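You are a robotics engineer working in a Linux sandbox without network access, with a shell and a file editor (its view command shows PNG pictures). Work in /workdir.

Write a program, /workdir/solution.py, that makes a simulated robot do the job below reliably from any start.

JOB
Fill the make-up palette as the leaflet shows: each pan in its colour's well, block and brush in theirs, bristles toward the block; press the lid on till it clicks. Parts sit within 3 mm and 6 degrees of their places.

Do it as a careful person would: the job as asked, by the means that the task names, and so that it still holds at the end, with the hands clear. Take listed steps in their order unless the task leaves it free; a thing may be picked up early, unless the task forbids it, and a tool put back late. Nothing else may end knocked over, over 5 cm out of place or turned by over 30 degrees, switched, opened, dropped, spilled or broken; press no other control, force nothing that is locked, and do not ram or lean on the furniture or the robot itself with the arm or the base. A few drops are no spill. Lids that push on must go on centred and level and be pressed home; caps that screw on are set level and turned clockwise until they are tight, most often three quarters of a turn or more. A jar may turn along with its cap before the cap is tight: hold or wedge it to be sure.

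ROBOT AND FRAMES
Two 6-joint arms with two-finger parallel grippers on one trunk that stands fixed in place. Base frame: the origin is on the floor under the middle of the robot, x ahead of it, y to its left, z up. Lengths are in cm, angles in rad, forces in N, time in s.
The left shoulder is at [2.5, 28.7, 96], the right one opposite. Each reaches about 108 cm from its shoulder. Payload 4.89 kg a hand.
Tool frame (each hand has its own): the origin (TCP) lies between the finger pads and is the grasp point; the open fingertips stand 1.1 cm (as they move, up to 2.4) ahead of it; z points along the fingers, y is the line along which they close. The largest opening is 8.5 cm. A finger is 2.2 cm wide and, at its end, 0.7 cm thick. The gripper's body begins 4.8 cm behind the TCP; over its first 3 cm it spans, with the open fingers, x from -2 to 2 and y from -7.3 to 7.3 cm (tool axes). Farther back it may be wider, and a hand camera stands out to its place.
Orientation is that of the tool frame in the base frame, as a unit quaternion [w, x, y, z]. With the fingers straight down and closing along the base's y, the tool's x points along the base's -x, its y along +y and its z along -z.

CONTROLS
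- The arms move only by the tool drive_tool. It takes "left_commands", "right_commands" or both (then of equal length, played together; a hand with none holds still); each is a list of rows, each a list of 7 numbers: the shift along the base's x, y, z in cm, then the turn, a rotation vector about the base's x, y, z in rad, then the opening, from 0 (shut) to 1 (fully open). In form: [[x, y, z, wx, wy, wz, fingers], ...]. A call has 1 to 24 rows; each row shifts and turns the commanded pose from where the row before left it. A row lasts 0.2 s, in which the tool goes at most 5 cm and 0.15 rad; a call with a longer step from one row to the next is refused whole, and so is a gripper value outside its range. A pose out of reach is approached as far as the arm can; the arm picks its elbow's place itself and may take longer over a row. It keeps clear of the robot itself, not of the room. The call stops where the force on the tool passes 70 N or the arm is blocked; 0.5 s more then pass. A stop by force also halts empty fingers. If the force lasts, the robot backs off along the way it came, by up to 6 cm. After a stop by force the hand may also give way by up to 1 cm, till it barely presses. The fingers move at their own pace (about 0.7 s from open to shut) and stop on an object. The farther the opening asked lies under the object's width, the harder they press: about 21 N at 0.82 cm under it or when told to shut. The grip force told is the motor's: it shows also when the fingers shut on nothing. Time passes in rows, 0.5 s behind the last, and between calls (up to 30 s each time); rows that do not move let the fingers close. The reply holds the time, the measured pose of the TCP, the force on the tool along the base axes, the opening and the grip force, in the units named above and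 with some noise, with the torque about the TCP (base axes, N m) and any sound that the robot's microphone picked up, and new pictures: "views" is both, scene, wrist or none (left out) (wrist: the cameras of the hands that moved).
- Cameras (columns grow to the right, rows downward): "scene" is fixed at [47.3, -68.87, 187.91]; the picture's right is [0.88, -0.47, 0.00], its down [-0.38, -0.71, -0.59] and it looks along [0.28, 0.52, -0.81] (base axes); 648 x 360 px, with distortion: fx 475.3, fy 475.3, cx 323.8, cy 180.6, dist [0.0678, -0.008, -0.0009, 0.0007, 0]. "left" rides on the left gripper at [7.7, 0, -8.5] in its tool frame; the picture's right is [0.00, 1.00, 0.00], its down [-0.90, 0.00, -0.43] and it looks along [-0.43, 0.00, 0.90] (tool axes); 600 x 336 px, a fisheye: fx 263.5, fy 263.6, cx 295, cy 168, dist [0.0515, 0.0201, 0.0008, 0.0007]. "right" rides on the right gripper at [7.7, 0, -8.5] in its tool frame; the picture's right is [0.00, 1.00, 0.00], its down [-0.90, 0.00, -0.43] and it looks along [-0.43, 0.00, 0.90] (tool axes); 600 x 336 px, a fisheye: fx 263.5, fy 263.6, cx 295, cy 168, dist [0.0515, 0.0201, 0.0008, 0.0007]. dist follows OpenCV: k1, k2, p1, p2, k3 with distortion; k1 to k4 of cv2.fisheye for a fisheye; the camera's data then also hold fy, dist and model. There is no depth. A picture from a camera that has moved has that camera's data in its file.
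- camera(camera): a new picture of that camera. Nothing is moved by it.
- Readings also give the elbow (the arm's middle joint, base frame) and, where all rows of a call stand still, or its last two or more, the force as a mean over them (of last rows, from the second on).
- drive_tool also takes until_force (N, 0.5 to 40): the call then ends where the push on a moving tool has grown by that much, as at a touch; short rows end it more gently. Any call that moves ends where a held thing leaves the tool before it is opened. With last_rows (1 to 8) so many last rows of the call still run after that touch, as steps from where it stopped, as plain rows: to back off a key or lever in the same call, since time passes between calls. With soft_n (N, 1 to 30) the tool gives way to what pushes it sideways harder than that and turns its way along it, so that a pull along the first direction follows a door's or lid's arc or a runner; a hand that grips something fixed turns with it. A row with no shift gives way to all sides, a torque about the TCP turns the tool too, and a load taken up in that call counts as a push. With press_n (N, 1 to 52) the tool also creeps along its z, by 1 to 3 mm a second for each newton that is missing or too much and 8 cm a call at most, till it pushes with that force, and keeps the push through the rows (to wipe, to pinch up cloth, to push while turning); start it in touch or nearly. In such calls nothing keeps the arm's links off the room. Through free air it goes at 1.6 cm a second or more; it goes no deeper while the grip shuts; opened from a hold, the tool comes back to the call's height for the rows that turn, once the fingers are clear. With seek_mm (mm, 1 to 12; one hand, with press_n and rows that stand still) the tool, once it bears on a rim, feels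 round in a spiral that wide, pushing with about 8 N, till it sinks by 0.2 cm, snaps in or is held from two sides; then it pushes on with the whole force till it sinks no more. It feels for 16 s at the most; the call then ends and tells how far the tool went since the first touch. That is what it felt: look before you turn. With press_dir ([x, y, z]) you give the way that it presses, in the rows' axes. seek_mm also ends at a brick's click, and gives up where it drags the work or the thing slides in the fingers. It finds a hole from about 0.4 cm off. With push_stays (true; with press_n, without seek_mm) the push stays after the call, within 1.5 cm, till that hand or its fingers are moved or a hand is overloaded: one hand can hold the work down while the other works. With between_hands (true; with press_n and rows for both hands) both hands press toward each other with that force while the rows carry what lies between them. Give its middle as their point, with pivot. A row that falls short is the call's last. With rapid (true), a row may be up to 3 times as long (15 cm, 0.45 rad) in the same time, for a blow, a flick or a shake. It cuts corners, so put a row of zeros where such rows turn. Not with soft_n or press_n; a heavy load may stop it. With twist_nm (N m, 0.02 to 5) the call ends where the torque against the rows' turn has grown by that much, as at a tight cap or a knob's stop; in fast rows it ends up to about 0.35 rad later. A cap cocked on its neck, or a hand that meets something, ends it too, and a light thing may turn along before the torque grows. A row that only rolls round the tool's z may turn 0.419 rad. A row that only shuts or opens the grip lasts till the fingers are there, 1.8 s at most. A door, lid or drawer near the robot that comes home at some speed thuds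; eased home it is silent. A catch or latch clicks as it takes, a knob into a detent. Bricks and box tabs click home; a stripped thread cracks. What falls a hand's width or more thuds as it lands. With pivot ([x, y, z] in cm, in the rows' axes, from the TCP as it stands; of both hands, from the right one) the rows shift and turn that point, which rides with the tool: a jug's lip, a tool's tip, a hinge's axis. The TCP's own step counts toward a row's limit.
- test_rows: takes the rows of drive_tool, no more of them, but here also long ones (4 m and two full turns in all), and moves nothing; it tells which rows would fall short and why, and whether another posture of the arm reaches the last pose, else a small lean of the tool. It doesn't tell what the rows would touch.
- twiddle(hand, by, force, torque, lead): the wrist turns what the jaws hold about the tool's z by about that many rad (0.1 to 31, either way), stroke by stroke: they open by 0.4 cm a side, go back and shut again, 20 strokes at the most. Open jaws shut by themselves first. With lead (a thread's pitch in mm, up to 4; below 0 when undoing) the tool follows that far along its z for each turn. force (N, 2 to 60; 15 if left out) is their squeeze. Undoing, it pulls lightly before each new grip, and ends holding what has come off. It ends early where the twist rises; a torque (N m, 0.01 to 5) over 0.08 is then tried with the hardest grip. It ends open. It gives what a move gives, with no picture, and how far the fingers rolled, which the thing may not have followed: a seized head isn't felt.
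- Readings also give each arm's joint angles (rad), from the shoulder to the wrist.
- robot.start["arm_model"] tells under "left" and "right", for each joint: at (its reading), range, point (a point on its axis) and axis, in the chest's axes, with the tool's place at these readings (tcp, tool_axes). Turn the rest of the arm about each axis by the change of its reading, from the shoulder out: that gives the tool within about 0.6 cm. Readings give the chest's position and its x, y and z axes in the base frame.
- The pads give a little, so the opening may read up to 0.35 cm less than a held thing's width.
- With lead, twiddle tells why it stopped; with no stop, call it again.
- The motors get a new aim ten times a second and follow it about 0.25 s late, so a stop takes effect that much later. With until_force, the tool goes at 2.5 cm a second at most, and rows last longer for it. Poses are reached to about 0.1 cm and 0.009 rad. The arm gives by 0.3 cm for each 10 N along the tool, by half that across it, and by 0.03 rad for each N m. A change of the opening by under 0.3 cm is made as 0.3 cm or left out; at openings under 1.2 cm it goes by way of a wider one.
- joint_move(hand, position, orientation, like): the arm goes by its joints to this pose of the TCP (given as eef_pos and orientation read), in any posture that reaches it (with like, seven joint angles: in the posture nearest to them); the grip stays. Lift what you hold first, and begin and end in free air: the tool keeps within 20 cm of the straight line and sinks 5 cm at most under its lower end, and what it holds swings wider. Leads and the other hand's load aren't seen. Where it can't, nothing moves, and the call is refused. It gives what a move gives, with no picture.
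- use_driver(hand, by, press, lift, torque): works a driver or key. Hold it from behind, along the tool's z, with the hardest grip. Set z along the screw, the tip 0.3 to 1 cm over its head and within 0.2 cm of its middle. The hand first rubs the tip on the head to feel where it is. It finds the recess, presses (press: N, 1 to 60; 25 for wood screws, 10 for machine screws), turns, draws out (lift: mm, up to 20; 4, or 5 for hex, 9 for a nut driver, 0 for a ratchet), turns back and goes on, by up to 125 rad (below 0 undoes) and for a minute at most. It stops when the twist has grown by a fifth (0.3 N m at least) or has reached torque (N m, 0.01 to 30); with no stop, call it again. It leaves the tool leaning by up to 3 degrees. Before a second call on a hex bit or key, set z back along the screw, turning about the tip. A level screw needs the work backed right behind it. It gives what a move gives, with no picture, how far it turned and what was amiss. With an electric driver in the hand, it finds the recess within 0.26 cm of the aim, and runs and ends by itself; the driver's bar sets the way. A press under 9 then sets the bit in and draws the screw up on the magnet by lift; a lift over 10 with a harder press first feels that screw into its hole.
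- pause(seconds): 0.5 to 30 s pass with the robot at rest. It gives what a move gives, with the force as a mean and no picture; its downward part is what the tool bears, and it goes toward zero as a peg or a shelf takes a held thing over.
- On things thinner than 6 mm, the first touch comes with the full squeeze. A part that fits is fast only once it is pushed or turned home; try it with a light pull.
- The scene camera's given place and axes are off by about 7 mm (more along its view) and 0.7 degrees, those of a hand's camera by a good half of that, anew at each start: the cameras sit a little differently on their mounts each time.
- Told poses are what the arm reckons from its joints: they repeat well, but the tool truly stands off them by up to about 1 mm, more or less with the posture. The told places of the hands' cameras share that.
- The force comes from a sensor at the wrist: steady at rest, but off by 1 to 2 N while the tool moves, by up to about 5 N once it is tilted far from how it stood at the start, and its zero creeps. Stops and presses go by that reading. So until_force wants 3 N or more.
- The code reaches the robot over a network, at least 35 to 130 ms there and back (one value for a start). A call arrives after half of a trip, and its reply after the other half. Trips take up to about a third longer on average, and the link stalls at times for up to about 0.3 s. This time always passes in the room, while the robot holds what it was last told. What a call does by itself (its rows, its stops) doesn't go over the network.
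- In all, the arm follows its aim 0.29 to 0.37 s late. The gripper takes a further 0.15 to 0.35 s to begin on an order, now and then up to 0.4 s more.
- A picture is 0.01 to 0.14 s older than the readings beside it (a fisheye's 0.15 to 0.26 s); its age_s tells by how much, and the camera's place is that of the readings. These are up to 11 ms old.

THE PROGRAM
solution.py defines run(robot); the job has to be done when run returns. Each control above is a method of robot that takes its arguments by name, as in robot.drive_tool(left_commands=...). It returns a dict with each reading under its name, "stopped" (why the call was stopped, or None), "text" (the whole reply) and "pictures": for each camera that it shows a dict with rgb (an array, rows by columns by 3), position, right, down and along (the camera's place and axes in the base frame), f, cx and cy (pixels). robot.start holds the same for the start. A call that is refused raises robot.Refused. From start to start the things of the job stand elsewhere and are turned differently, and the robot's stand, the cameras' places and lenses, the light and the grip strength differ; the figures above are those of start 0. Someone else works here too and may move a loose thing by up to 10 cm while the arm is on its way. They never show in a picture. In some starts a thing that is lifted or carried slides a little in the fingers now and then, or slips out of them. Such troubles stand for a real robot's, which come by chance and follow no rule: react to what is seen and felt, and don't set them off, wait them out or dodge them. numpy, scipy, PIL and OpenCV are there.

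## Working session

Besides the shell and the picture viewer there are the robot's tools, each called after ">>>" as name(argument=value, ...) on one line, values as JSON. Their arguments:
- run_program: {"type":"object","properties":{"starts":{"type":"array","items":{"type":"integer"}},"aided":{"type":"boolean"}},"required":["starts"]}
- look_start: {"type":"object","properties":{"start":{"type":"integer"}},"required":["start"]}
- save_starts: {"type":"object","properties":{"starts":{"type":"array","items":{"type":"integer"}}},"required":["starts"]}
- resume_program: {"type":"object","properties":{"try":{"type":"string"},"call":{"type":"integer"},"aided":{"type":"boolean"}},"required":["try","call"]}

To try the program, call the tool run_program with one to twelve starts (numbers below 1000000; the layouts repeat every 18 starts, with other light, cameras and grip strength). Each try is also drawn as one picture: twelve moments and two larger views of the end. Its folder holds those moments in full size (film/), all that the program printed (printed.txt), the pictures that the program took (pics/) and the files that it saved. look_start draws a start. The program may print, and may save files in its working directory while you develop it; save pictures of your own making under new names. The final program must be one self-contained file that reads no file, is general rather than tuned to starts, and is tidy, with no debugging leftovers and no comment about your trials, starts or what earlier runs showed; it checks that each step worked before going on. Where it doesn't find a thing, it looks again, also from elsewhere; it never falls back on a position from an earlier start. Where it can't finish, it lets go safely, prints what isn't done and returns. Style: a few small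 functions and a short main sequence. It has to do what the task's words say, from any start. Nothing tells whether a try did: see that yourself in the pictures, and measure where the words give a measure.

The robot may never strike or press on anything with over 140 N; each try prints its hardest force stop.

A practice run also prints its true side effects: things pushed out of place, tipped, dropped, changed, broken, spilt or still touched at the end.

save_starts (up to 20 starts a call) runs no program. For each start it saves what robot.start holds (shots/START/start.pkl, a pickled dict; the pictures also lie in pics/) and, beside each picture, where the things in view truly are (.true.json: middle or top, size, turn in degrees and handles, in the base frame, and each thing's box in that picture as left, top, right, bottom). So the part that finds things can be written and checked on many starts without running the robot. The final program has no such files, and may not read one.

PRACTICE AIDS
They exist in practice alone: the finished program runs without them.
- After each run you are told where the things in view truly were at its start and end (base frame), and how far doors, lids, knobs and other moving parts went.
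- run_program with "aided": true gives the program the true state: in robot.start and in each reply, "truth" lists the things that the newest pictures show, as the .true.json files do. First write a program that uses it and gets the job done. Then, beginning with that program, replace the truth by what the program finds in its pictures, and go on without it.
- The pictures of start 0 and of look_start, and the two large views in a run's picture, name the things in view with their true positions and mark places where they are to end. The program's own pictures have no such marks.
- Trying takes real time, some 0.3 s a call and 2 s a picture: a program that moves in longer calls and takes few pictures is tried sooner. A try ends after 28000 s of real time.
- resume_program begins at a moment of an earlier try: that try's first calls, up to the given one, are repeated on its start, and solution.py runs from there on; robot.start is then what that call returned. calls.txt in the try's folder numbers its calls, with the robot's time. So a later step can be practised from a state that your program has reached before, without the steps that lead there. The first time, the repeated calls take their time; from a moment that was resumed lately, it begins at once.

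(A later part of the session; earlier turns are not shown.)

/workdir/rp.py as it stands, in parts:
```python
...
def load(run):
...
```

```bash
cd /workdir; cp -r src src_031; grep -E "brush" runs/031_start128/log.txt | tail -12 | cut -c1-170; sed -n '/MOVE brush  L20/,/MOVE block/p' runs/031_start128/log.txt | cut -c1-170; for d in runs/0[012]*; do n=${d##*start}; if [ $((n % 18)) = 2 ] && [ -f $d/log.txt ]; then echo $d; grep -E "sits brush [01]\.[0-9]+ [0-9.]+ [0-9.]+ \[1" $d/log.txt | cut -c1-150; fi; done; ls shots/2/pics shots/2; python3 -c "
import json,glob
for f in glob.glob('shots/2/pics/*scene*.true.json'):
    for t in json.load(open(f)) if isinstance(json.load(open(f)),list) else [json.load(open(f))]:
        if 'brush' in str(t) or 'case' in str(t): print(str(t)[:1500])
"; grep -h 'lid' runs/031_start13[89]/log.txt | cut -c1-150
```

```text
 28   79s  sits brush 0.25 0.64 1.5 [0, 0, 0] [ 0.03 -0.4  -0.5 ] [-0.   1.5  0.4] 
 28   79s  part brush 0.85 [91.64 -9.67 74.49] yaw 50.3 lean 0 
 68  210s  sits brush 0.27 0.63 0.5 [0, 0, 0] [ 0.03 -0.39 -0.5 ] [-0.   0.5  0.3] 
 68  210s  part brush 0.92 [91.62 -9.68 74.49] yaw 50.2 lean 0 
110  339s  sits brush 0.19 0.51 3.8 [0, 0, 0] [-0.11 -0.34 -0.36] [-0.   3.8 -0.2] 
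110  339s  part brush 0.92 [91.63 -9.66 74.49] yaw 50.2 lean 0 
197  614s MOVE brush  R5/50>149c3.2 relay
198  619s  part brush 0.79 [91.62 -9.63 74.49] yaw 50.2 lean 0 
205  637s MOVE brush  L20/-31>-1c0.8
207  646s  part brush 0.51 [63.93 -4.73 74.09] yaw 148.5 lean 0 
217  669s  sits brush 1.00 0.05 0.7 [1] [-0.04  0.02  0.  ] [ 0.   0.  -0.7] 
237  723s  sits brush 0.80 0.08 0.8 [1, 1, 1] [-0.03 -0.04 -0.06] [-0.   0.8 -0.1] 
205  637s MOVE brush  L20/-31>-1c0.8
207  646s  part brush 0.51 [63.93 -4.73 74.09] yaw 148.5 lean 0 
207  646s  aim [0.09 0.01 0.  ] [ 0.   0.  -0.2] room 0.90
209  650s  down [0.04 0.02 0.03] [-0.1 -0.2 -0. ] False [-0.4, 0.2, 0.2]
210  651s  gap 0.99 28.5 [-0.5, 0.1, 0.6]
211  655s  follow case 0.95 [-0.16 -0.09  0.  ] [ 0.   0.  -0.1] 
211  655s  held 1.00 [ 0.12  0.07 -0.  ] [-0.   1.3  0. ]  gap 0.99
213  658s  in [-0.   -0.03  0.87] [-0.1 -0.5  0.2] True [-0.9, -0.4, 0.8]
215  666s  in [0.03 0.03 0.13] [ 0.2  0.2 -0.3] True [-0.2, -0.1, 1.9]
217  669s  follow case 1.00 [ 0.   -0.07  0.  ] [ 0.  0. -0.] 
217  669s  sits brush 1.00 0.05 0.7 [1] [-0.04  0.02  0.  ] [ 0.   0.  -0.7] 
217  669s MOVE block  L20/-59>-31c4.4[tw20 ro0] relay
runs/014_start20
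331 1017s  sits brush 0.48 0.44 19.6 [1, 1, 0] [-0.21 -0.38  0.08] [-19.1  -4.1   2.4] E[ 1.28 -0.24 -0.5 ] -0 tilt44
381 1185s  sits brush 0.47 0.41 22.4 [1, 1, 0] [-0.09 -0.38  0.14] [-22.2  -2.7   1.1] E[ 1.22 -0.18 -0.5 ] 0 tilt46
423 1332s  sits brush 0.35 0.65 24.7 [1, 1, 0] [-0.35 -0.54  0.01] [-24.4  -3.9   3.2] E[ 1.39 -0.24 -0.5 ] -0 tilt47
runs/017_start38
165  449s  sits brush 0.95 0.12 0.5 [1] [-0.11  0.04  0.  ] [ 0.   0.  -0.5] E[-0.28  0.18  0.04] -0
177  479s  sits brush 0.80 0.15 0.9 [1, 1, 1] [-0.15  0.01 -0.03] [ 0.   0.9 -0.2] E[-0.24  0.17  0.04] -0
runs/018_start56
 86  243s  sits brush 1.00 0.06 0.0 [1] [0.06 0.01 0.  ] [ 0.  0. -0.] E[-0.14  0.03  0.11] 180 tilt180
runs/019_start74
180  495s  sits brush 0.98 0.07 0.2 [1] [-0.07  0.02  0.  ] [ 0.   0.  -0.2] E[-0.16 -0.09  0.03] 0
201  547s  sits brush 0.81 0.09 0.7 [1, 1, 1] [-0.08  0.01 -0.01] [-0.   0.7  0.1] E[-0.16 -0.07  0.03] 0
runs/023_start92
391 1328s  sits brush 1.00 0.08 0.1 [1] [-0.07 -0.03  0.  ] [0.  0.  0.1] E[-0.33 -0.    0.05] 180 tilt180
394 1339s  sits brush 0.84 0.10 1.0 [1, 1, 1] [-0.09 -0.03 -0.01] [-0.   1.  -0.3] E[-0.31  0.07  0.05] 180 tilt180
runs/025_start2
runs/026_start2
shots/2:
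pics
start.pkl

shots/2/pics:
000_left.json
000_left.png
000_left.true.json
000_right.json
000_right.png
000_right.true.json
000_scene.json
000_scene.png
000_scene.true.json
{'time_s': 0.0, 'things': [{'name': 'palette case', 'centre': [88.0, 10.4, 75.0], 'size': [24.4, 15.2, 2.0], 'yaw': 89.0, 'tilt': 0, 'foot_top_z': [74.0, 76.0], 'box': [284, 148, 377, 218]}, {'name': 'white pan', 'centre': [86.0, -18.5, 75.0], 'size': [2.8, 2.8, 1.3], 'yaw': 9.0, 'tilt': 0, 'foot_top_z': [74.4, 75.7], 'box': [388, 129, 400, 139]}, {'name': 'beige pan', 'centre': [80.8, 46.8, 74.6], 'size': [2.8, 2.8, 1.3], 'yaw': -88.0, 'tilt': 0, 'foot_top_z': [74.0, 75.3], 'box': [241, 273, 259, 290]}, {'name': 'brown pan', 'centre': [81.5, -18.7, 75.0], 'size': [2.8, 2.8, 1.3], 'yaw': -88.0, 'tilt': 0, 'foot_top_z': [74.4, 75.7], 'box': [400, 134, 413, 145]}, {'name': 'black pan', 'centre': [86.9, 39.8, 75.0], 'size': [2.8, 2.8, 1.3], 'yaw': -103.0, 'tilt': 0, 'foot_top_z': [74.4, 75.7], 'box': [248, 237, 264, 253]}, {'name': 'yellow pan', 'centre': [75.3, 39.8, 75.0], 'size': [2.8, 2.8, 1.3], 'yaw': -87.0, 'tilt': 0, 'foot_top_z': [74.4, 75.7], 'box': [281, 265, 298, 283]}, {'name': 'orange pan', 'centre': [76.7, -24.1, 74.6], 'size': [2.8, 2.8, 1.3], 'yaw': -91.0, 'tilt': 0, 'foot_top_z': [74.0, 75.3], 'box': [422, 133, 434, 144]}, {'name': 'red pan', 'centre': [88.7, 26.4, 74.6], 'size': [2.8, 2.8, 1.3], 'yaw': 24.0, 'tilt': 0, 'foot_top_z': [74.0, 75.3], 'box': [283, 204, 297, 217]}, {'name': 'pink pan', 'centre': [81.1, -9.2, 75.0], 'size': [2.8, 2.8, 1.3], 'yaw': -100.0, 'tilt': 0, 'foot_top_z': [74.4, 75.7], 'box': [384, 149, 397, 161]}, {'name': 'green pan', 'centr
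 28   78s keep lid 0.90 [68.86 14.15 74.04] yaw -89.2 lean 0 
188  496s MOVE lid  L0/-89>-92c0.8
189  502s  follow lid 0.28 [-0.31 -0.2   0.  ] [ 0.   0.  -0.1] 
190  506s  follow lid 0.44 [ 0.51 -0.28  0.  ] [ 0.   0.  -0.1] 
190  506s TROUBLE the lid is not where it was
199  533s keep lid 0.99 [65.88 13.57 74.04] yaw -88.6 lean 0 
199  533s MOVE lid  L0/-89>-92c0.8
201  547s  follow lid 0.95 [0.05 0.01 0.  ] [0. 0. 0.] 
 29   82s keep lid 0.99 [68.78  5.42 74.08] yaw -85.2 lean 0 
177  478s MOVE lid  L5/-85>-90c0.8
178  484s  follow lid 0.15 [0.54 0.37 0.  ] [0.  0.  0.2] 
179  488s  follow lid 0.28 [-0.07 -0.06  0.  ] [ 0.   0.  -3.4] 
179  488s TROUBLE the lid is not where it was
188  515s keep lid 0.90 [71.74  4.76 74.08] yaw -85.2 lean 0 
188  515s MOVE lid  L5/-85>-90c0.8
190  529s  follow lid 0.93 [ 0.04 -0.04  0.  ] [0.  0.  0.1] 
```

```bash
cd /workdir; ls; wc -l src/*.py; cat mk.py; cat src/dev.py
```

```text
built.py
cal0.py
data
e1.py
e10.py
e2.py
e3.py
e4.py
e5.py
e6.py
e7.py
e8.py
e9.py
ed.py
final_027.py
geo.py
lg.py
lib0.py
lib1.py
lint.py
m1.py
m2.py
m3.py
mk.py
pics
rp.py
runs
shots
solution.py
src
src_013
src_014
src_016
src_017
src_019
src_020
src_024
src_027
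src_031
start0
sv.py
t1.py
t10.py
t11.py
t12.py
t13.py
t14.py
t15.py
t16.py
t17.py
t18.py
t19.py
t2.py
t20.py
t21.py
t22.py
t23.py
t24.py
t25.py
t26.py
t27.py
t28.py
t29.py
t3.py
t30.py
t31.py
t32.py
t33.py
t34.py
t35.py
t36.py
t37.py
t38.py
t39.py
t4.py
t40.py
t41.py
t42.py
t43.py
t44.py
t45.py
t46.py
t47.py
t48.py
t49.py
t5.py
t50.py
t51.py
t52.py
t53.py
t54.py
t55.py
t56.py
t57.py
t58.py
t59.py
t6.py
t60.py
t61.py
t62.py
t63.py
t64.py
t65.py
t66.py
t67.py
t68.py
t69.py
t7.py
t70.py
t71.py
t72.py
t73.py
t74.py
t8.py
t9.py
tl.py
tmp
vw.py
  131 src/a_base.py
   38 src/arm.py
  464 src/b_see.py
  275 src/c_scene.py
  176 src/d_arm.py
   67 src/dev.py
  150 src/e_plan.py
  410 src/f_steps.py
 1711 total
import sys,glob,re
src='\n\n'.join(open(f).read() for f in sorted(glob.glob('/workdir/src/[a-z]_*.py')))
if 'final' in sys.argv: src=''.join(l for l in src.splitlines(True) if not l.rstrip().endswith('# dev'))
else: src+='\n\n'+open('/workdir/src/dev.py').read()
compile(src,'solution.py','exec'); open('/workdir/solution.py','w').write(src); print(len(src.splitlines()),'lines')
import pickle, traceback
DEV = {'t': 0, 'n': 0, 'truth': {}, 'out': []}
np.set_printoptions(suppress=True, linewidth=200)
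def mstr(m): return f"{m[:3,3].round(2)} {np.degrees(Rotation.from_matrix(m[:3,:3]).as_rotvec()).round(1)}"
def pstr(p): return f"{p[:3,3].round(2)} yaw {yaw_of(p):.1f} lean {lean_of(p):.0f}"
def log(*a):
    line = f"{DEV['n']:3d} {DEV['t']:4.0f}s " + ' '.join(map(str, a))
    if DEV.get('live'): open('log.txt', 'a').write(line + '\n')
    elif not DEV.get('quiet'): print(line)
def desc(m):
    a = m.arm.angles(m.source @ m.grip.skew @ m.grip.tool); b = m.arm.angles(m.target @ m.grip.tool)
    return f"{m.arm.side[0].upper()}{a[1]:.0f}/{a[0]:.0f}>{b[0]:.0f}c{m.cost:.1f}" + ('w' if m.grip.width > 5 else '') + (f'[tw{yaw_of(m.grip.skew):.0f} ro{lean_of(m.grip.skew):.0f}]' if not np.allclose(m.grip.skew, np.eye(4)) else '') + ('' if m.final else ' relay' if np.allclose(m.grip.tip, np.eye(4)) else f' ROLL{b[1]:.0f}')
def terr(name, pose):
    t = DEV['truth'].get(name)
    if not t or name == 'leaflet' or name in TUMBLED: return ''
    mid = apply(pose, (1.1 * (name == 'brush'), 0, 0 if name in ('lid', 'case') else SIZE[name][2] / 2))
    e = mid - t['centre']
    if name in ('lid', 'case'): e[2] = pose[2, 3] - t['foot_top_z'][0]
    return f"E{e.round(2)} {wrap(yaw_of(pose) - t['yaw'] - 90 * (name == 'brush'), SAME_AFTER.get(name, 180)):.0f}" + (f" tilt{t['tilt']}" if t['tilt'] else '')
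class Recorder:
    def __init__(s, robot):
        s.robot, s.start, s.Refused = robot, robot.start, robot.Refused
        DEV['live'] = type(robot).__name__ != 'Replay'
        s.note('start', {}, robot.start)
    def note(s, name, kw, r):
        DEV['t'] = r.get('time_s', DEV['t'])
        for t in r.get('truth') or []:
            DEV['truth'][t['name'].replace(' pan', '').replace('palette ', '').replace('blending ', '').replace('lip ', '').replace(' refill', '')] = t
        if DEV['live']:
            slim = {**r, 'pictures': {k: {**p, 'rgb': None} for k, p in (r.get('pictures') or {}).items()}}
            pickle.dump((name, kw, slim), open('calls.pkl', 'ab'))
    def __getattr__(s, name):
        def call(**kw):
            r = getattr(s.robot, name)(**kw); DEV['n'] += 1; s.note(name, kw, r)
            if r.get('heard'): log('HEARD', r['heard'])
            return r
        return call

DROPS = {}; DEV.update(abort=14)
def only(scene):
    if DEV['only'] != 'high': return DEV['only']
    if not scene.sightings: return ['block']
    if 'list' not in DEV:
        near = [(min(scene.obstacles(t, apply(scene.poses[n], grid(*np.array(SIZE[n][:2]) / 2, 0.1).reshape(-1, 3) + (0, 0, 0.6))).min() for t in TRAYS), n) for n in PANS + ['block'] if n in scene.poses]
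        DEV['list'] = [n for d, n in sorted(near)[:3]]; log('NOTE near', [(n, round(d, 2)) for d, n in sorted(near)[:3]])
    return DEV['list']
def pretend(scene, name):
    if name in DEV.get('flip', {}):
        DEV['forget'] = DEV['flip'].pop(name); scene.toppled[name] = UPTURNED; scene.poses[UPTURNED] = scene.poses.pop(name)
def sabotage(move, goal):
    """practice only: let the thing fall at some point over the case"""
    arm, scene = move.arm, move.arm.scene
    if not move.final or not DROPS.get(move.name): return
    rng = DEV.setdefault('rng', np.random.default_rng(int(abs(scene.poses['case'][0, 3]) * 1e4)))
    if rng.random() > DROPS.pop(move.name): return
    arm.partner.park()
    poses = arm.route(goal, HEADROOM + 1.5 * (move.name == 'lid'))
    over = [i for i, p in enumerate(poses) if scene.within(p[:3, 3], ['case', 'lid'], 8 if move.name == 'lid' else 1.5) and i > 1]
    k = rng.choice(over); rows = []
    poses = [arm.pose()] + poses[:k + 2]
    for i, (before, after) in enumerate(zip(poses, poses[1:])):
        spin = Rotation.from_matrix(after[:3, :3] @ before[:3, :3].T).as_rotvec()
        rows.append([*(after - before)[:3, 3].tolist(), *spin.tolist(), arm.opening if i < k - 1 else (move.grip.width + 0.6) / FULL_OPENING])
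    log('NOTE drop', move.name, k, len(poses))
    for i in range(0, len(rows), 24): arm.reading = arm.robot.drive_tool(**{arm.side + '_commands': rows[i:i + 24]})
    arm.opening = rows[-1][6]
    check_hold(move)
```

```bash
cd /workdir; cat src/a_base.py src/b_see.py
```

```text
"""Fill the make-up palette as its leaflet shows and press the lid on.

Lengths are in cm and angles in degrees. A pose is a 4x4 matrix; a thing's own
frame has its origin in the middle of its underside.
"""
import itertools
from collections import Counter, defaultdict, namedtuple
from contextlib import suppress
from functools import cache

import cv2
import numpy as np
from scipy.ndimage import gaussian_filter1d, grey_closing, maximum_filter, minimum_filter
from scipy.optimize import least_squares
from scipy.spatial.transform import Rotation

# ----------------------------------------------------------------- the things

LEAFLET_ROWS = (('black', 'brown', 'beige', 'white'),
                ('pink', 'red', 'orange', 'yellow'),
                ('purple', 'blue', 'teal', 'green'))
PANS = [name for row in LEAFLET_ROWS for name in row]
PARTS = PANS + ['brush', 'block']
TRAYS = ['left tray', 'right tray']
TUMBLED = UPTURNED, STANDING = ['upturned pan', 'standing pan']
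LIKE_METAL = ['black', 'white']  # what a pan's bare underside looks like from aside and from above
SIZE = {**dict.fromkeys(PANS + [UPTURNED], (2.8, 2.8, 1.3)), **dict.fromkeys(TRAYS, (16, 24, 1.27)),
        STANDING: (1.3, 2.8, 2.8), 'block': (4, 4, 1.5), 'brush': (5, 1, 1.2),
        'case': (24.4, 15.2, 1.2), 'lid': (24.4, 15.2, 2.4)}
PLATE_TOP, PLATE_HALF, WELL_FLOOR, WELL_PLAY = 1.2, (11.85, 7.27), 0.7, 0.07
# Places in the case's frame: x, y, z and yaw. The brush's bristles point along its own x.
SEAT = {name: (3.8 - 4.4 * i, 4.4 - 4.4 * j, WELL_FLOOR, 0)
        for j, row in enumerate(LEAFLET_ROWS) for i, name in enumerate(row)}
SEAT.update(block=(8.6, 3.8, WELL_FLOOR, 0), brush=(8.6, -3.42, PLATE_TOP, 90), lid=(0, 0, 0.8, 0))
SAME_AFTER = {**dict.fromkeys(PANS + ['block', UPTURNED], 90), 'lid': 180, 'brush': 360, STANDING: 360}
PEGS, PEG_HALF, PEG_TOP = list(itertools.product((7.9, 9.3), (-1.3, -4.7))), (0.3, 0.3), 2.0
# How far above its place a thing stops if it misses the opening.
RIM = {**dict.fromkeys(PANS + ['block'], PLATE_TOP - WELL_FLOOR), 'brush': PEG_TOP - PLATE_TOP, 'lid': 0.5}
BRISTLE_TIP = 4.7
HANDLE_HALF, HANDLE_TOP = (2.5, 0.5), 3.75
TRAY_FLOOR, TRAY_WALL = 0.4, 0.4
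WALLS = [wall for side in (-1, 1)
         for wall in (((side * 7.8, 0), (TRAY_WALL, 22, 1.27)), ((0, side * 11.8), (14, TRAY_WALL, 1.27)))]
LEAFLET_HALF_WIDTH, LEAFLET_LEAN = 21, 20
USUAL_TABLE = 74.0

# Red, green and blue as a share of the case's light plate.
COLOUR = {'black': (0.30, 0.31, 0.32), 'brown': (0.54, 0.39, 0.31), 'beige': (0.88, 0.76, 0.62),
          'white': (1.10, 1.14, 1.15), 'pink': (1.04, 0.74, 0.89), 'red': (0.86, 0.34, 0.37),
          'orange': (1.03, 0.63, 0.34), 'yellow': (0.96, 0.84, 0.30), 'purple': (0.64, 0.46, 0.88),
          'blue': (0.35, 0.50, 0.91), 'teal': (0.31, 0.69, 0.70), 'green': (0.43, 0.80, 0.46),
          'block': (1.05, 0.99, 0.86), 'bristles': (0.76, 0.55, 0.37), 'handle': (0.41, 0.34, 0.41),
          **dict.fromkeys(TUMBLED, (0.9, 0.9, 0.9))}


# ------------------------------------------------------------------- geometry

def turn(axis, angle):
    return Rotation.from_euler(axis, angle, degrees=True).as_matrix()


def frame(place=(0, 0, 0), axes=np.eye(3)):
    pose = np.eye(4)
    pose[:3, :3], pose[:3, 3] = axes, place
    return pose


def flat(x, y, z, yaw=0):
    return frame((x, y, z), turn('z', yaw))


def nudge(step):
    """The pose of a shift and a rotation vector."""
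    return frame(step[:3], Rotation.from_rotvec(step[3:6]).as_matrix())


def apply(pose, points):
    return np.asarray(points, float) @ pose[:3, :3].T + pose[:3, 3]


def inverse(pose):
    return frame(-pose[:3, 3] @ pose[:3, :3], pose[:3, :3].T)


def yaw_of(pose):
    return np.degrees(np.arctan2(pose[1, 0] - pose[0, 1], pose[0, 0] + pose[1, 1]))


def lean_of(pose):
    return np.degrees(np.arccos(min(pose[2, 2], 1)))


def distance(one, other):
    """Between two poses, in plan."""
    return np.linalg.norm(one[:2, 3] - other[:2, 3])


def wrap(angle, period=360):
    return (angle + period / 2) % period - period / 2


def grid(half_x, half_y, step):
    """Points of a plane, as an array of rows (y) by columns (x) by 3."""
    nx, ny = round(half_x / step), round(half_y / step)
    x, y = np.meshgrid(np.arange(-nx, nx + 1) * step, np.arange(-ny, ny + 1) * step)
    return np.dstack([x, y, np.zeros_like(x)])


def outside(points, half, centre=(0, 0)):
    """How far points lie outside a rectangle, in plan; negative within."""
    over = np.abs(points[..., :2] - centre) - half[:2]
    return np.linalg.norm(np.maximum(over, 0), axis=-1) + np.minimum(over.max(-1), 0)


def rectangle(centre, half, spacing, corner=0.3, sign=1):
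    """Points along a level rectangle's sides, each with its outward normal: n by 6."""
    edges = []
    for across, side in itertools.product((0, 1), (-1, 1)):
        reach = half[1 - across] - corner
        for along in np.linspace(-reach, reach, max(2, round(2 * reach / spacing) + 1)):
            edge = np.r_[centre, 0., 0, 0]
            edge[across] += side * half[across]
            edge[1 - across] += along
            edge[3 + across] = side * sign
            edges.append(edge)
    return np.array(edges)


def tip_length(gap):
    """How far the fingertips stand ahead of the TCP."""
    return np.interp(gap, (2.8, 4.3, 6.5, 8.5), (2.37, 2.19, 1.75, 1.05))
# ------------------------------------------------------------------- pictures

class View:
    """A picture with its camera. `mount` is the error of the camera's seat, `white` the plate's colour."""

    def __init__(self, picture, mount=np.eye(4), white=200, tool=None, gap=0):
        self.lens, self.mount, self.white, self.tool, self.gap = picture, mount, white, tool, gap
        self.rgb = picture['rgb'].astype(np.float32)
        self.told = frame(picture['position'], np.array([picture[k] for k in ('right', 'down', 'along')]).T)

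    def eye(self):
        return (self.told @ self.mount)[:3, 3]

    def spot(self, height):
        """The point at this height that the camera looks at."""
        return self.eye() + self.told[:3, 2] * (height - self.eye()[2]) / self.told[2, 2]

    def pixels(self, points):
        x, y, z = np.moveaxis(apply(inverse(self.told @ self.mount), points), -1, 0)
        lens, k = self.lens, self.lens['dist']
        if lens.get('model') == 'fisheye':
            radius = np.hypot(x, y) + 1e-9
            angle = np.minimum(np.arctan2(radius, z), 1.5)
            scale = angle * np.polyval([*k[::-1], 1], angle ** 2) / radius
            u, v = x * scale, y * scale
        else:
            x, y = x / z, y / z
            square = x * x + y * y
            scale = np.polyval([k[4], k[1], k[0], 1], np.minimum(square, 2))
            u = x * scale + 2 * k[2] * x * y + k[3] * (square + 2 * x * x)
            v = y * scale + 2 * k[3] * x * y + k[2] * (square + 2 * y * y)
        return np.stack([lens['f'] * u + lens['cx'], lens['fy'] * v + lens['cy']], -1)

    def sample(self, pixels):
        where = pixels.astype(np.float32).reshape(len(pixels), -1, 2)
        colours = cv2.remap(self.rgb, where, None, cv2.INTER_CUBIC, borderMode=cv2.BORDER_REPLICATE)
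        return ((np.maximum(colours, 0) + 8) / self.white).astype(np.float32).reshape(*pixels.shape[:-1], 3)

    def colours(self, points):
        return self.sample(self.pixels(points))

    def sees(self, points):
        """Which points lie in the picture and not behind the camera's own fingers."""
        pixels, size = self.pixels(points), np.array(self.rgb.shape[1::-1])
        seen = ((pixels > 3) & (pixels < size - 4)).all(-1) & (np.linalg.norm(pixels - size / 2, axis=-1) < 305)
        if self.tool is None:
            return seen
        eye = apply(inverse(self.tool), self.eye())
        ray = apply(inverse(self.tool), points) - eye
        for face in (1.2, -1.2):
            share = (face - eye[0]) / np.minimum(ray[..., 0], -1e-6)
            side = np.abs(eye[1] + share * ray[..., 1]) - self.gap / 2
            back = tip_length(self.gap) + 0.15 - eye[2] - share * ray[..., 2]
            finger = (back > 0) & (side > -0.15) & (side < 1.1 + 0.35 * back)
            seen &= ~((share < 1) & (finger | (back > np.where(side < 0, 4.4, 3.7))))
        return seen


def likeness(colours, name, richer=0.3):
    """From 1 for a named colour in any usual light to 0 for another one. Cameras differ in saturation by `richer`."""
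    change, tint = np.log(colours / COLOUR[name]), np.log(COLOUR[name]) - np.log(COLOUR[name]).mean()
    shade = change.mean(-1)
    hue = change - shade[..., None]
    excused = (richer * hue @ tint) ** 2 / (richer ** 2 * tint @ tint + 0.09 ** 2)
    return np.exp(-0.5 * (((hue ** 2).sum(-1) - excused) / 0.09 ** 2 + (shade / 0.5) ** 2))


def colour_name(colour):
    return max(PANS, key=lambda name: likeness(colour, name))


def warmth(colours):
    """About 0 on white things and 1 on the wooden table."""
    return np.log(colours[..., 0] / colours[..., 2]) / 0.4


# -------------------------------------------------------------- fitting edges
# Each of the first functions turns colour profiles, taken across an edge from
# within, into a signal that rises where the edge lies.

def darker(profiles):
    return -profiles.mean(-1)


def lighter(profiles):
    return np.minimum(profiles.mean(-1), 0.6)


def warmer(profiles):
    return 0.3 * np.clip(warmth(profiles), 0, 1)


def dark_line(profiles):
    shade = np.log(profiles.mean(-1))
    return 0.25 * np.cumsum(np.maximum(grey_closing(shade, (1, 29)) - shade, 0), axis=1)


def leaving(colour):
    """The edge of a face of this colour, whatever lies beyond it."""
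    def signal(profiles):
        shaded = 0.4 * colour + 0.6 * profiles[:, :profiles.shape[1] // 3].mean(1, keepdims=True)
        change = np.log((profiles + 0.15) / (shaded + 0.15))
        return 0.3 * np.tanh(np.linalg.norm(change - 0.4 * change.mean(-1, keepdims=True), axis=-1) / 0.36)
    return signal


def find_edges(view, pose, edges, signal, reach):
    """Look up to `reach` to either side of a model's edge points for the edge in the picture.

    Gives the model's points that were found, their pixels and the edge's normals there.
    """
    points, normals = apply(pose, edges[:, :3]), edges[:, 3:] @ pose[:3, :3].T
    at = view.pixels(points)
    along = view.pixels(points + 0.01 * np.cross(pose[:3, 2], normals)) - at
    along /= np.linalg.norm(along, axis=1, keepdims=True) + 1e-12
    across = along[:, ::-1] * (1, -1)
    scale = ((view.pixels(points + 0.01 * normals) - at) * across).sum(1) / 0.01
    across *= np.sign(scale)[:, None]
    limit = np.clip(reach * np.abs(scale), 2, 25)
    steps = np.arange(-limit.max() - 5, limit.max() + 5, 0.25)
    lines = at[:, None] + steps[:, None] * across[:, None]
    profiles = sum(view.sample(lines + k * along[:, None]) for k in (-1.5, 0, 1.5)) / 3
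    slope = 4 * gaussian_filter1d(signal(profiles), 2.0, axis=1, order=1)
    peaks = (slope == maximum_filter(slope, (1, 5))) & (np.abs(steps) <= limit[:, None])
    best, rows = np.where(peaks, slope, 0).argmax(1).clip(1, len(steps) - 2), np.arange(len(at))
    before, top, after = (slope[rows, best + k] for k in (-1, 0, 1))
    offset = steps[best] + 0.125 * (before - after) / np.minimum(before - 2 * top + after, -1e-6)
    good = peaks[rows, best] & (top > 0.012) & view.sees(points)
    return edges[good, :3], (at + offset[:, None] * across)[good], across[good]


def misfit(view, pose, found):
    """How far, in pixels, the found edges lie outside the model's."""
    points, pixels, normals = found
    return ((pixels - view.pixels(apply(pose, points))) * normals).sum(1)


LEVEL = np.array([1, 1, 0, 0, 0, 0.3])
SPACE = np.array([1, 1, 1, 0.3, 0.3, 0.3])
UNROLLED = np.array([1, 1, 1, 0, 0.3, 0.3])
BY_SIDES = np.array([0.2, 0.06, 0.03, 0.003, 0.02, 0.003])
BY_ENDS = np.array([0.06, 0.01, 0.01, 0, 0, 0.02])


def fit(views, guess, model, reaches, doubt=LEVEL):
    """Move a model until its edges lie on the pictures'. Gives its pose and the share that fits.

    `model(view, pose)` lists edges with their signals. `doubt` is how far the guess may be off in
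    its three shifts and three turns (rad). Blur makes all edges seem a little farther in or out;
    that much is fitted along.
    """
    x = np.zeros(7)
    for reach in reaches:
        pose = guess @ nudge(x[:6] * doubt)
        wanted = [(view, edges, signal) for view in views for edges, signal in model(view, pose)]
        found = [(view, find_edges(view, pose, edges, signal, reach)) for view, edges, signal in wanted]

        def errors(x):
            return np.concatenate([misfit(view, guess @ nudge(x[:6] * doubt), hits) - x[6] for view, hits in found])

        x = least_squares(lambda x: np.r_[soften(errors(x), 0.4 + 3 * reach), x], x).x
    pose = guess @ nudge(x[:6] * doubt)
    visible = sum(max(view.sees(apply(pose, edges[:, :3])).sum(), 0.3 * len(edges)) for view, edges, _ in wanted)
    return pose, (np.abs(errors(x)) < 1.2).sum() / visible


def soften(errors, scale):
    """Residuals whose squares grow only slowly beyond `scale`, so that strays count little."""
    return np.sign(errors) * scale * np.sqrt(np.log1p((errors / scale) ** 2))


# --------------------------------------------------------------------- models

def silhouette(view, pose, half, bottom, top, spacing, corner):
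    """A box's outline: the foot of the sides that face the camera and the top of the others."""
    edges = rectangle((0, 0, top), half, spacing, corner)
    edges[((apply(inverse(pose), view.eye()) - edges[:, :3]) * edges[:, 3:]).sum(1) > 0, 2] = bottom
    return edges


def face_colour(view, pose, name):
    length, width, height = SIZE[name]
    return np.median(view.colours(apply(pose, grid(length / 4, width / 4, 0.1) + (0, 0, height))), axis=(0, 1))


def top_model(name):
    """The flat top of a pan, however it lies, or of the block with its rounded edges."""
    half, top = np.array(SIZE[name]) / 2, SIZE[name][2]
    if name == 'block':
        edges = rectangle((0, 0, top - 0.08), half - 0.1, 0.25, corner=0.5)
    else:
        edges = rectangle((0, 0, top), half - (0.05 if name in TUMBLED else 0.085), 0.2)
    return lambda view, pose: [(edges, leaving(face_colour(view, pose, name)))]


def brush_model(view, pose):
    """The dark handle; at the bristles' end the ferrule hides its foot."""
    edges = silhouette(view, pose, (2.48, 0.48), 0.05, 1.15, 0.2, 0.2)
    edges[(edges[:, 3] > 0) & (edges[:, 2] < 1), 2] = 1
    return [(edges, lighter)]


def lid_model(view, pose):
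    return [(rectangle((0, 0, 0.1), (12.15, 7.55), 0.4, 1.3), dark_line),
            (silhouette(view, pose, HANDLE_HALF, 2.45, HANDLE_TOP - 0.05, 0.15, 0.25), lighter)]


def tray_model(view, pose):
    return [(silhouette(view, pose, (8, 12), 0.3, 1.2, 0.5, 1.8), warmer)]


def case_model(filled=()):
    """The light plate's outline and its empty wells."""
    edges = [rectangle((0, 0, PLATE_TOP), PLATE_HALF, 0.6, corner=1.2)]
    for name in PANS + ['block']:
        if name not in filled:
            half = (SIZE[name][0] + WELL_PLAY) / 2
            edges.append(rectangle((*SEAT[name][:2], PLATE_TOP), (half, half), 0.5, corner=0.4, sign=-1))
    return lambda view, pose: [(np.vstack(edges), darker)]


def seated_pans(view, pose):
    """The tops of the pans in view; they stand in for the wells of a full case."""
    return [(edges + (*SEAT[name][:3], 0, 0, 0), signal) for name in PANS if view.sees(apply(pose, SEAT[name][:3]))
            for edges, signal in MODEL[name](view, pose @ flat(*SEAT[name]))]


def held_model(name):
    """Between the fingers a top's sides lie in shade, so the outline of the side toward the camera stands in."""
    def model(view, pose):
        (rim, top), = MODEL[name](view, pose)
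        half, near = SIZE[name][0] / 2, np.sign(apply(inverse(pose), view.eye())[0])
        flanks = np.array([(near * (half - 0.1), side * view.gap / 2, z, 0, side, 0)
                           for side in (-1, 1) for z in np.linspace(0.25, 0.9, 7)])
        if name == 'brush':
            ends = rim[(rim[:, 0] * near > 2.1) | (rim[:, 3] != 0)]
            return [(rim if view.gap > 2 else np.vstack([ends, flanks]), top)]
        front = leaving(np.median(view.colours(apply(pose, grid(0, 0.9, 0.2) + (near * half, 0, 0.45))), axis=(0, 1)))
        if name != 'block':
            return [(rim[rim[:, 3] != 0], top), (flanks, front)]
        foot = rectangle((0, 0, 0.06), (half - 0.06, half), 0.2, 0.6)
        return [(rim[rim[:, 3] == -near], top), (np.vstack([foot[foot[:, 3] == near], flanks]), front)]
    return lid_model if name == 'lid' else model


def unhidden(model, boxes):
    """A model without the edges that lie behind these boxes, each given as pose and size."""
    def shown(view, points):
        free = np.ones(len(points), bool)
        for pose, size in boxes:
            start, eye = apply(inverse(pose), points), apply(inverse(pose), view.eye())
            shares = (np.array([[(-0.5, -0.5, 0)], [(0.5, 0.5, 1)]]) * size - start) / (eye - start + 1e-9)
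            free &= np.maximum(shares.min(0).max(1), 0) >= shares.max(0).min(1)
        return free

    return lambda view, pose: [(rest, signal) for edges, signal in model(view, pose)
                               if len(rest := edges[shown(view, apply(pose, edges[:, :3]))])]


MODEL = {**{name: top_model(name) for name in PANS + TUMBLED + ['block']}, **dict.fromkeys(TRAYS, tray_model),
         'brush': brush_model, 'lid': lid_model}


# ------------------------------------------------------------------ searching

def plane(centre, half, height, step):
    return grid(*half, step) + (*centre[:2], height)


def spun(image, yaw, flags=0):
    """A map of the table turned about its middle."""
    size = np.array(image.shape[1::-1])
    spin = cv2.getRotationMatrix2D(tuple((size - 1) / 2), float(yaw), 1)
    return cv2.warpAffine(image, spin, tuple(size), flags=cv2.INTER_LINEAR | flags, borderMode=cv2.BORDER_REPLICATE)


def search(views, points, skip, maps, patterns, yaws, height):
    """Slide and turn patterns over a level plane as the views show it. Gives the best score and pose.

    `maps(colours)` gives one map for each of `patterns(local points)`. A pattern is a pair of masks:
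    where its map should be high and where low. `skip` marks points that belong to other things.
    `height` is that of the plane above the thing's underside.
    """
    step = points[0, 1, 0] - points[0, 0, 0]
    seen = [view.sees(points) & ~skip for view in views]
    layers = sum(np.array(maps(view.colours(points))) * mask for view, mask in zip(views, seen))
    layers, known = np.float32(layers / np.maximum(sum(seen), 1)), np.float32(sum(seen) > 0)
    around = grid(23, 23, step)
    radius = np.linalg.norm(around[np.any(patterns(around), axis=(0, 1))], axis=-1).max()
    kernels = [[np.float32(mask / mask.sum()) for mask in masks] for masks in patterns(grid(radius, radius, step))]

    def mean(layer, kernel):
        total, share = (cv2.filter2D(image, -1, kernel, borderType=cv2.BORDER_CONSTANT) for image in (layer, known))
        return total / np.maximum(share, 1e-3), share

    best = -1, None
    for yaw in yaws:
        score = 1
        for layer, pair in zip(layers, kernels):
            (high, share), (low, other) = (mean(layer, spun(kernel, -yaw)) for kernel in pair)
            score = score * np.maximum(high - low, 0) * np.clip(np.minimum(share, other) / 0.8, 0, 1) ** 2
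        if score.max() > best[0]:
            best = score.max(), flat(*points.reshape(-1, 3)[score.argmax()] - (0, 0, height), yaw)
    return best


def search_case(view, points, yaws):
    """The best match of the light plate with its dark wells and rim, as score and pose."""
    step = points[0, 1, 0] - points[0, 0, 0]
    shade, seen = view.colours(points).min(-1), view.sees(points)
    shade[~seen] = np.median(shade)
    shade -= cv2.GaussianBlur(shade, (0, 0), 3 / step)
    local = grid(14.5, 14.5, step)
    rim = outside(local, PLATE_HALF)
    wells = np.min([outside(local, np.array(SIZE[name]) / 2, SEAT[name][:2]) for name in PANS + ['block']], axis=0)
    plate, inside = cv2.GaussianBlur(np.float32((rim < 0) & (wells > 0)), (0, 0), 1), rim < 0.3
    pattern, best = (plate - plate[inside].mean()) * inside, (-1, None)
    for yaw in yaws:
        match, energy = (cv2.filter2D(image, -1, spun(np.float32(kernel), -yaw), borderType=cv2.BORDER_CONSTANT)
                         for image, kernel in ((shade, pattern), (shade ** 2, inside)))
        score = match / np.sqrt((energy + 0.003 * inside.sum()) * (pattern ** 2).sum())
        if score.max() > best[0]:
            best = score.max(), flat(*points.reshape(-1, 3)[score.argmax()] - (0, 0, PLATE_TOP), yaw)
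    return best


def wood(colours):
    return np.clip(warmth(colours), 0, 1)


def search_tray(views, points, skip):
    def patterns(local):
        rim = outside(local, (8, 12))
        return [((rim > 0) & (rim < 1.5), (rim < 0) & (rim > -1.5))]

    return search(views, points, skip, lambda colours: [wood(colours)], patterns, range(-90, 90, 3), 1.0)


def search_leaflet(views, points, skip):
    """The leaflet's foot is a long line with wood before it and beside both ends. Its x points back."""
    def patterns(local):
        back, along = local[..., 0], local[..., 1]
        front, foot, span = np.abs(back + 0.6) < 0.6, np.abs(back - 0.6) < 0.6, np.abs(along) < LEAFLET_HALF_WIDTH
        ends = [np.abs(along - side * LEAFLET_HALF_WIDTH) < 2 for side in (-1, 1)]
        return [(front & span, foot & span)] + [(foot & end & ~span, foot & end & span) for end in ends]

    score, pose = search(views, points, skip, lambda colours: [wood(colours)] * 3, patterns, range(-20, 21), 0)
    return score ** (1 / 3), pose


def darkness(colours):
    """How much darker than their surroundings narrow things are; glints on them don't count."""
    shade = minimum_filter(np.log(colours.mean(-1)), 3)
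    return np.clip(grey_closing(shade, 17) - shade, 0, 0.8)


def search_brush(views, points, skip):
    def patterns(local):
        handle, tuft = outside(local, (2.4, 0.45)), outside(local, (0.5, 0.35), (BRISTLE_TIP - 0.6, 0))
        return [(handle < 0, (handle > 0.6) & (handle < 1.4)), (tuft < 0, (tuft > 0.4) & (tuft < 1))]

    return search(views, points, skip, lambda colours: [darkness(colours), likeness(colours, 'bristles', 0)],
                  patterns, range(-180, 180, 8), mark('brush'))


def search_lid(views, points, skip):
    """The clear lid is found by its purple handle."""
    def patterns(local):
        handle = outside(local, HANDLE_HALF)
        return [(handle < 0, (handle > 0.6) & (handle < 1.6))] * 2

    return search(views, points, skip, lambda colours: [darkness(colours), likeness(colours, 'handle')],
                  patterns, range(-90, 90, 3), mark('lid'))


def oblongness(shade, size):
    """High in the middle of an upright rectangle, of so many rows and columns, with four edges and a plain inside."""
    inner, sides = tuple(round(0.68 * count) for count in size[::-1]), []
    for axis in (0, 1):
        length = round(0.75 * size[1 - axis])
        mean = cv2.blur(shade, (1, length) if axis else (length, 1))
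        slope = np.linalg.norm(np.roll(mean, 1, axis) - np.roll(mean, -1, axis), axis=-1)
        slope = maximum_filter(slope, (1, 3) if axis else (3, 1))
        sides += [np.roll(slope, side * round(size[axis] / 2), axis) for side in (-1, 1)]
    edge = 4 / sum(1 / (side + 1e-3) for side in sides)
    spread = np.sqrt(np.maximum(cv2.blur(shade ** 2, inner) - cv2.blur(shade, inner) ** 2, 0).sum(-1))
    return edge / (edge + 0.1 + 2 * spread)


def search_tops(views, points, skip, names):
    """For each of these things of one size: the two best rectangles of its colour, as name, score and pose."""
    length, width, height = SIZE[names[0]]
    size = [round(0.96 * side / (points[0, 1, 0] - points[0, 0, 0])) for side in (width, length)]
    yaws, scores, face, count = np.arange(-45, 45 if length == width else 135, 6), 0, 1e-3, 1e-3
    for view in views:
        colours = view.colours(points)
        whole = cv2.blur(np.float32(view.sees(points)), (size[0],) * 2, borderType=cv2.BORDER_CONSTANT) > 0.97
        shade = np.log(colours + 0.06)
        maps = [spun(oblongness(spun(shade, yaw), size), yaw, cv2.WARP_INVERSE_MAP) for yaw in yaws]
        scores += whole * np.array(maps)
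        face, count = face + whole[..., None] * cv2.blur(colours, (size[1] // 2,) * 2), count + whole
    best = scores.max(0) / np.maximum(count, 0.75 * len(views)) * ~skip
    for name in names:
        score = best * np.sqrt(likeness(face / count[..., None], name))
        for _ in range(2):
            peak = np.unravel_index(score.argmax(), score.shape)
            yield name, score[peak], flat(*points[peak] - (0, 0, height), yaws[scores[:, peak[0], peak[1]].argmax()])
            score[np.abs(points - points[peak]).max(-1) < 2.2] = 0


def candidates(views, centre, half, names, skip):
    """Likely places of things that lie on a level plane about `centre`, as name, score and pose."""
    for size in dict.fromkeys(SIZE[name] for name in names):
        group = [name for name in names if SIZE[name] == size]
        finder = {'brush': search_brush, 'lid': search_lid}.get(group[0])
        points = plane(centre, half, centre[2] + mark(group[0]), 0.2 if finder else 0.1)
        if finder:
            score, pose = finder(views, points, skip(points))
            yield group[0], 2 * score, pose
        else:
            yield from search_tops(views, points, skip(points), group)


def mark(name):
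    """The height of what a search goes by: the brush's middle, the lid's handle and the others' top."""
    return {'brush': SIZE['brush'][2] / 2, 'lid': HANDLE_TOP - 0.3}.get(name, SIZE[name][2])


def leanings(name, pose):
    """A pose and, for a thing with a flat top, the same leaning to each side."""
    top, sides = flat(0, 0, SIZE[name][2]), range(0, 360, 90) if name not in ('brush', 'lid') else ()
    return [pose] + [pose @ top @ frame(axes=turn('ZYZ', (side, 28, -side))) @ inverse(top) for side in sides]


def calibrate(views, case):
    """Fit a hand camera's mount to several of its pictures of the empty case, whose height is known.

    Gives the mount, the case's pose and the views that agree.
    """
    model, found = case_model(), {}
    near = plane(case[:3, 3], (16, 16), case[2, 3] + PLATE_TOP, 0.25)
    for view in views:
        view.mount = np.eye(4)
        guess = search_case(view, near, yaw_of(case) + np.arange(-3, 4))[1]
        pose, share = fit([view], guess, model, (0.6, 0.4, 0.2), SPACE)
        if share > 0.7 and distance(pose, case) < 2.2:
            found[view] = find_edges(view, pose, *model(view, pose)[0], 0.15)

    def errors(x):
        for view in views:
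            view.mount = nudge(x[:6])
        return [misfit(view, case @ flat(x[6], x[7], 0, x[8]), hits) - x[9] for view, hits in found.items()]

    def residuals(x):
        return np.concatenate(errors(x) + [x * (1, 1, 1, 50, 50, 50, 0.01, 0.01, 0.01, 1)])

    x = least_squares(residuals, least_squares(residuals, np.zeros(10)).x, loss='cauchy', f_scale=0.6).x
    agreeing = [view for view, misses in zip(found, errors(x)) if np.median(np.abs(misses)) < 0.7]
    return nudge(x[:6]), case @ flat(x[6], x[7], 0, x[8]), agreeing


def plate_colour(views, case):
    points = apply(case, rectangle((0, 0, PLATE_TOP), (11.35, 6.7), 0.5)[:, :3])
    return np.median(np.vstack([(view.colours(points) * view.white)[view.sees(points)] for view in views]), axis=0)
```

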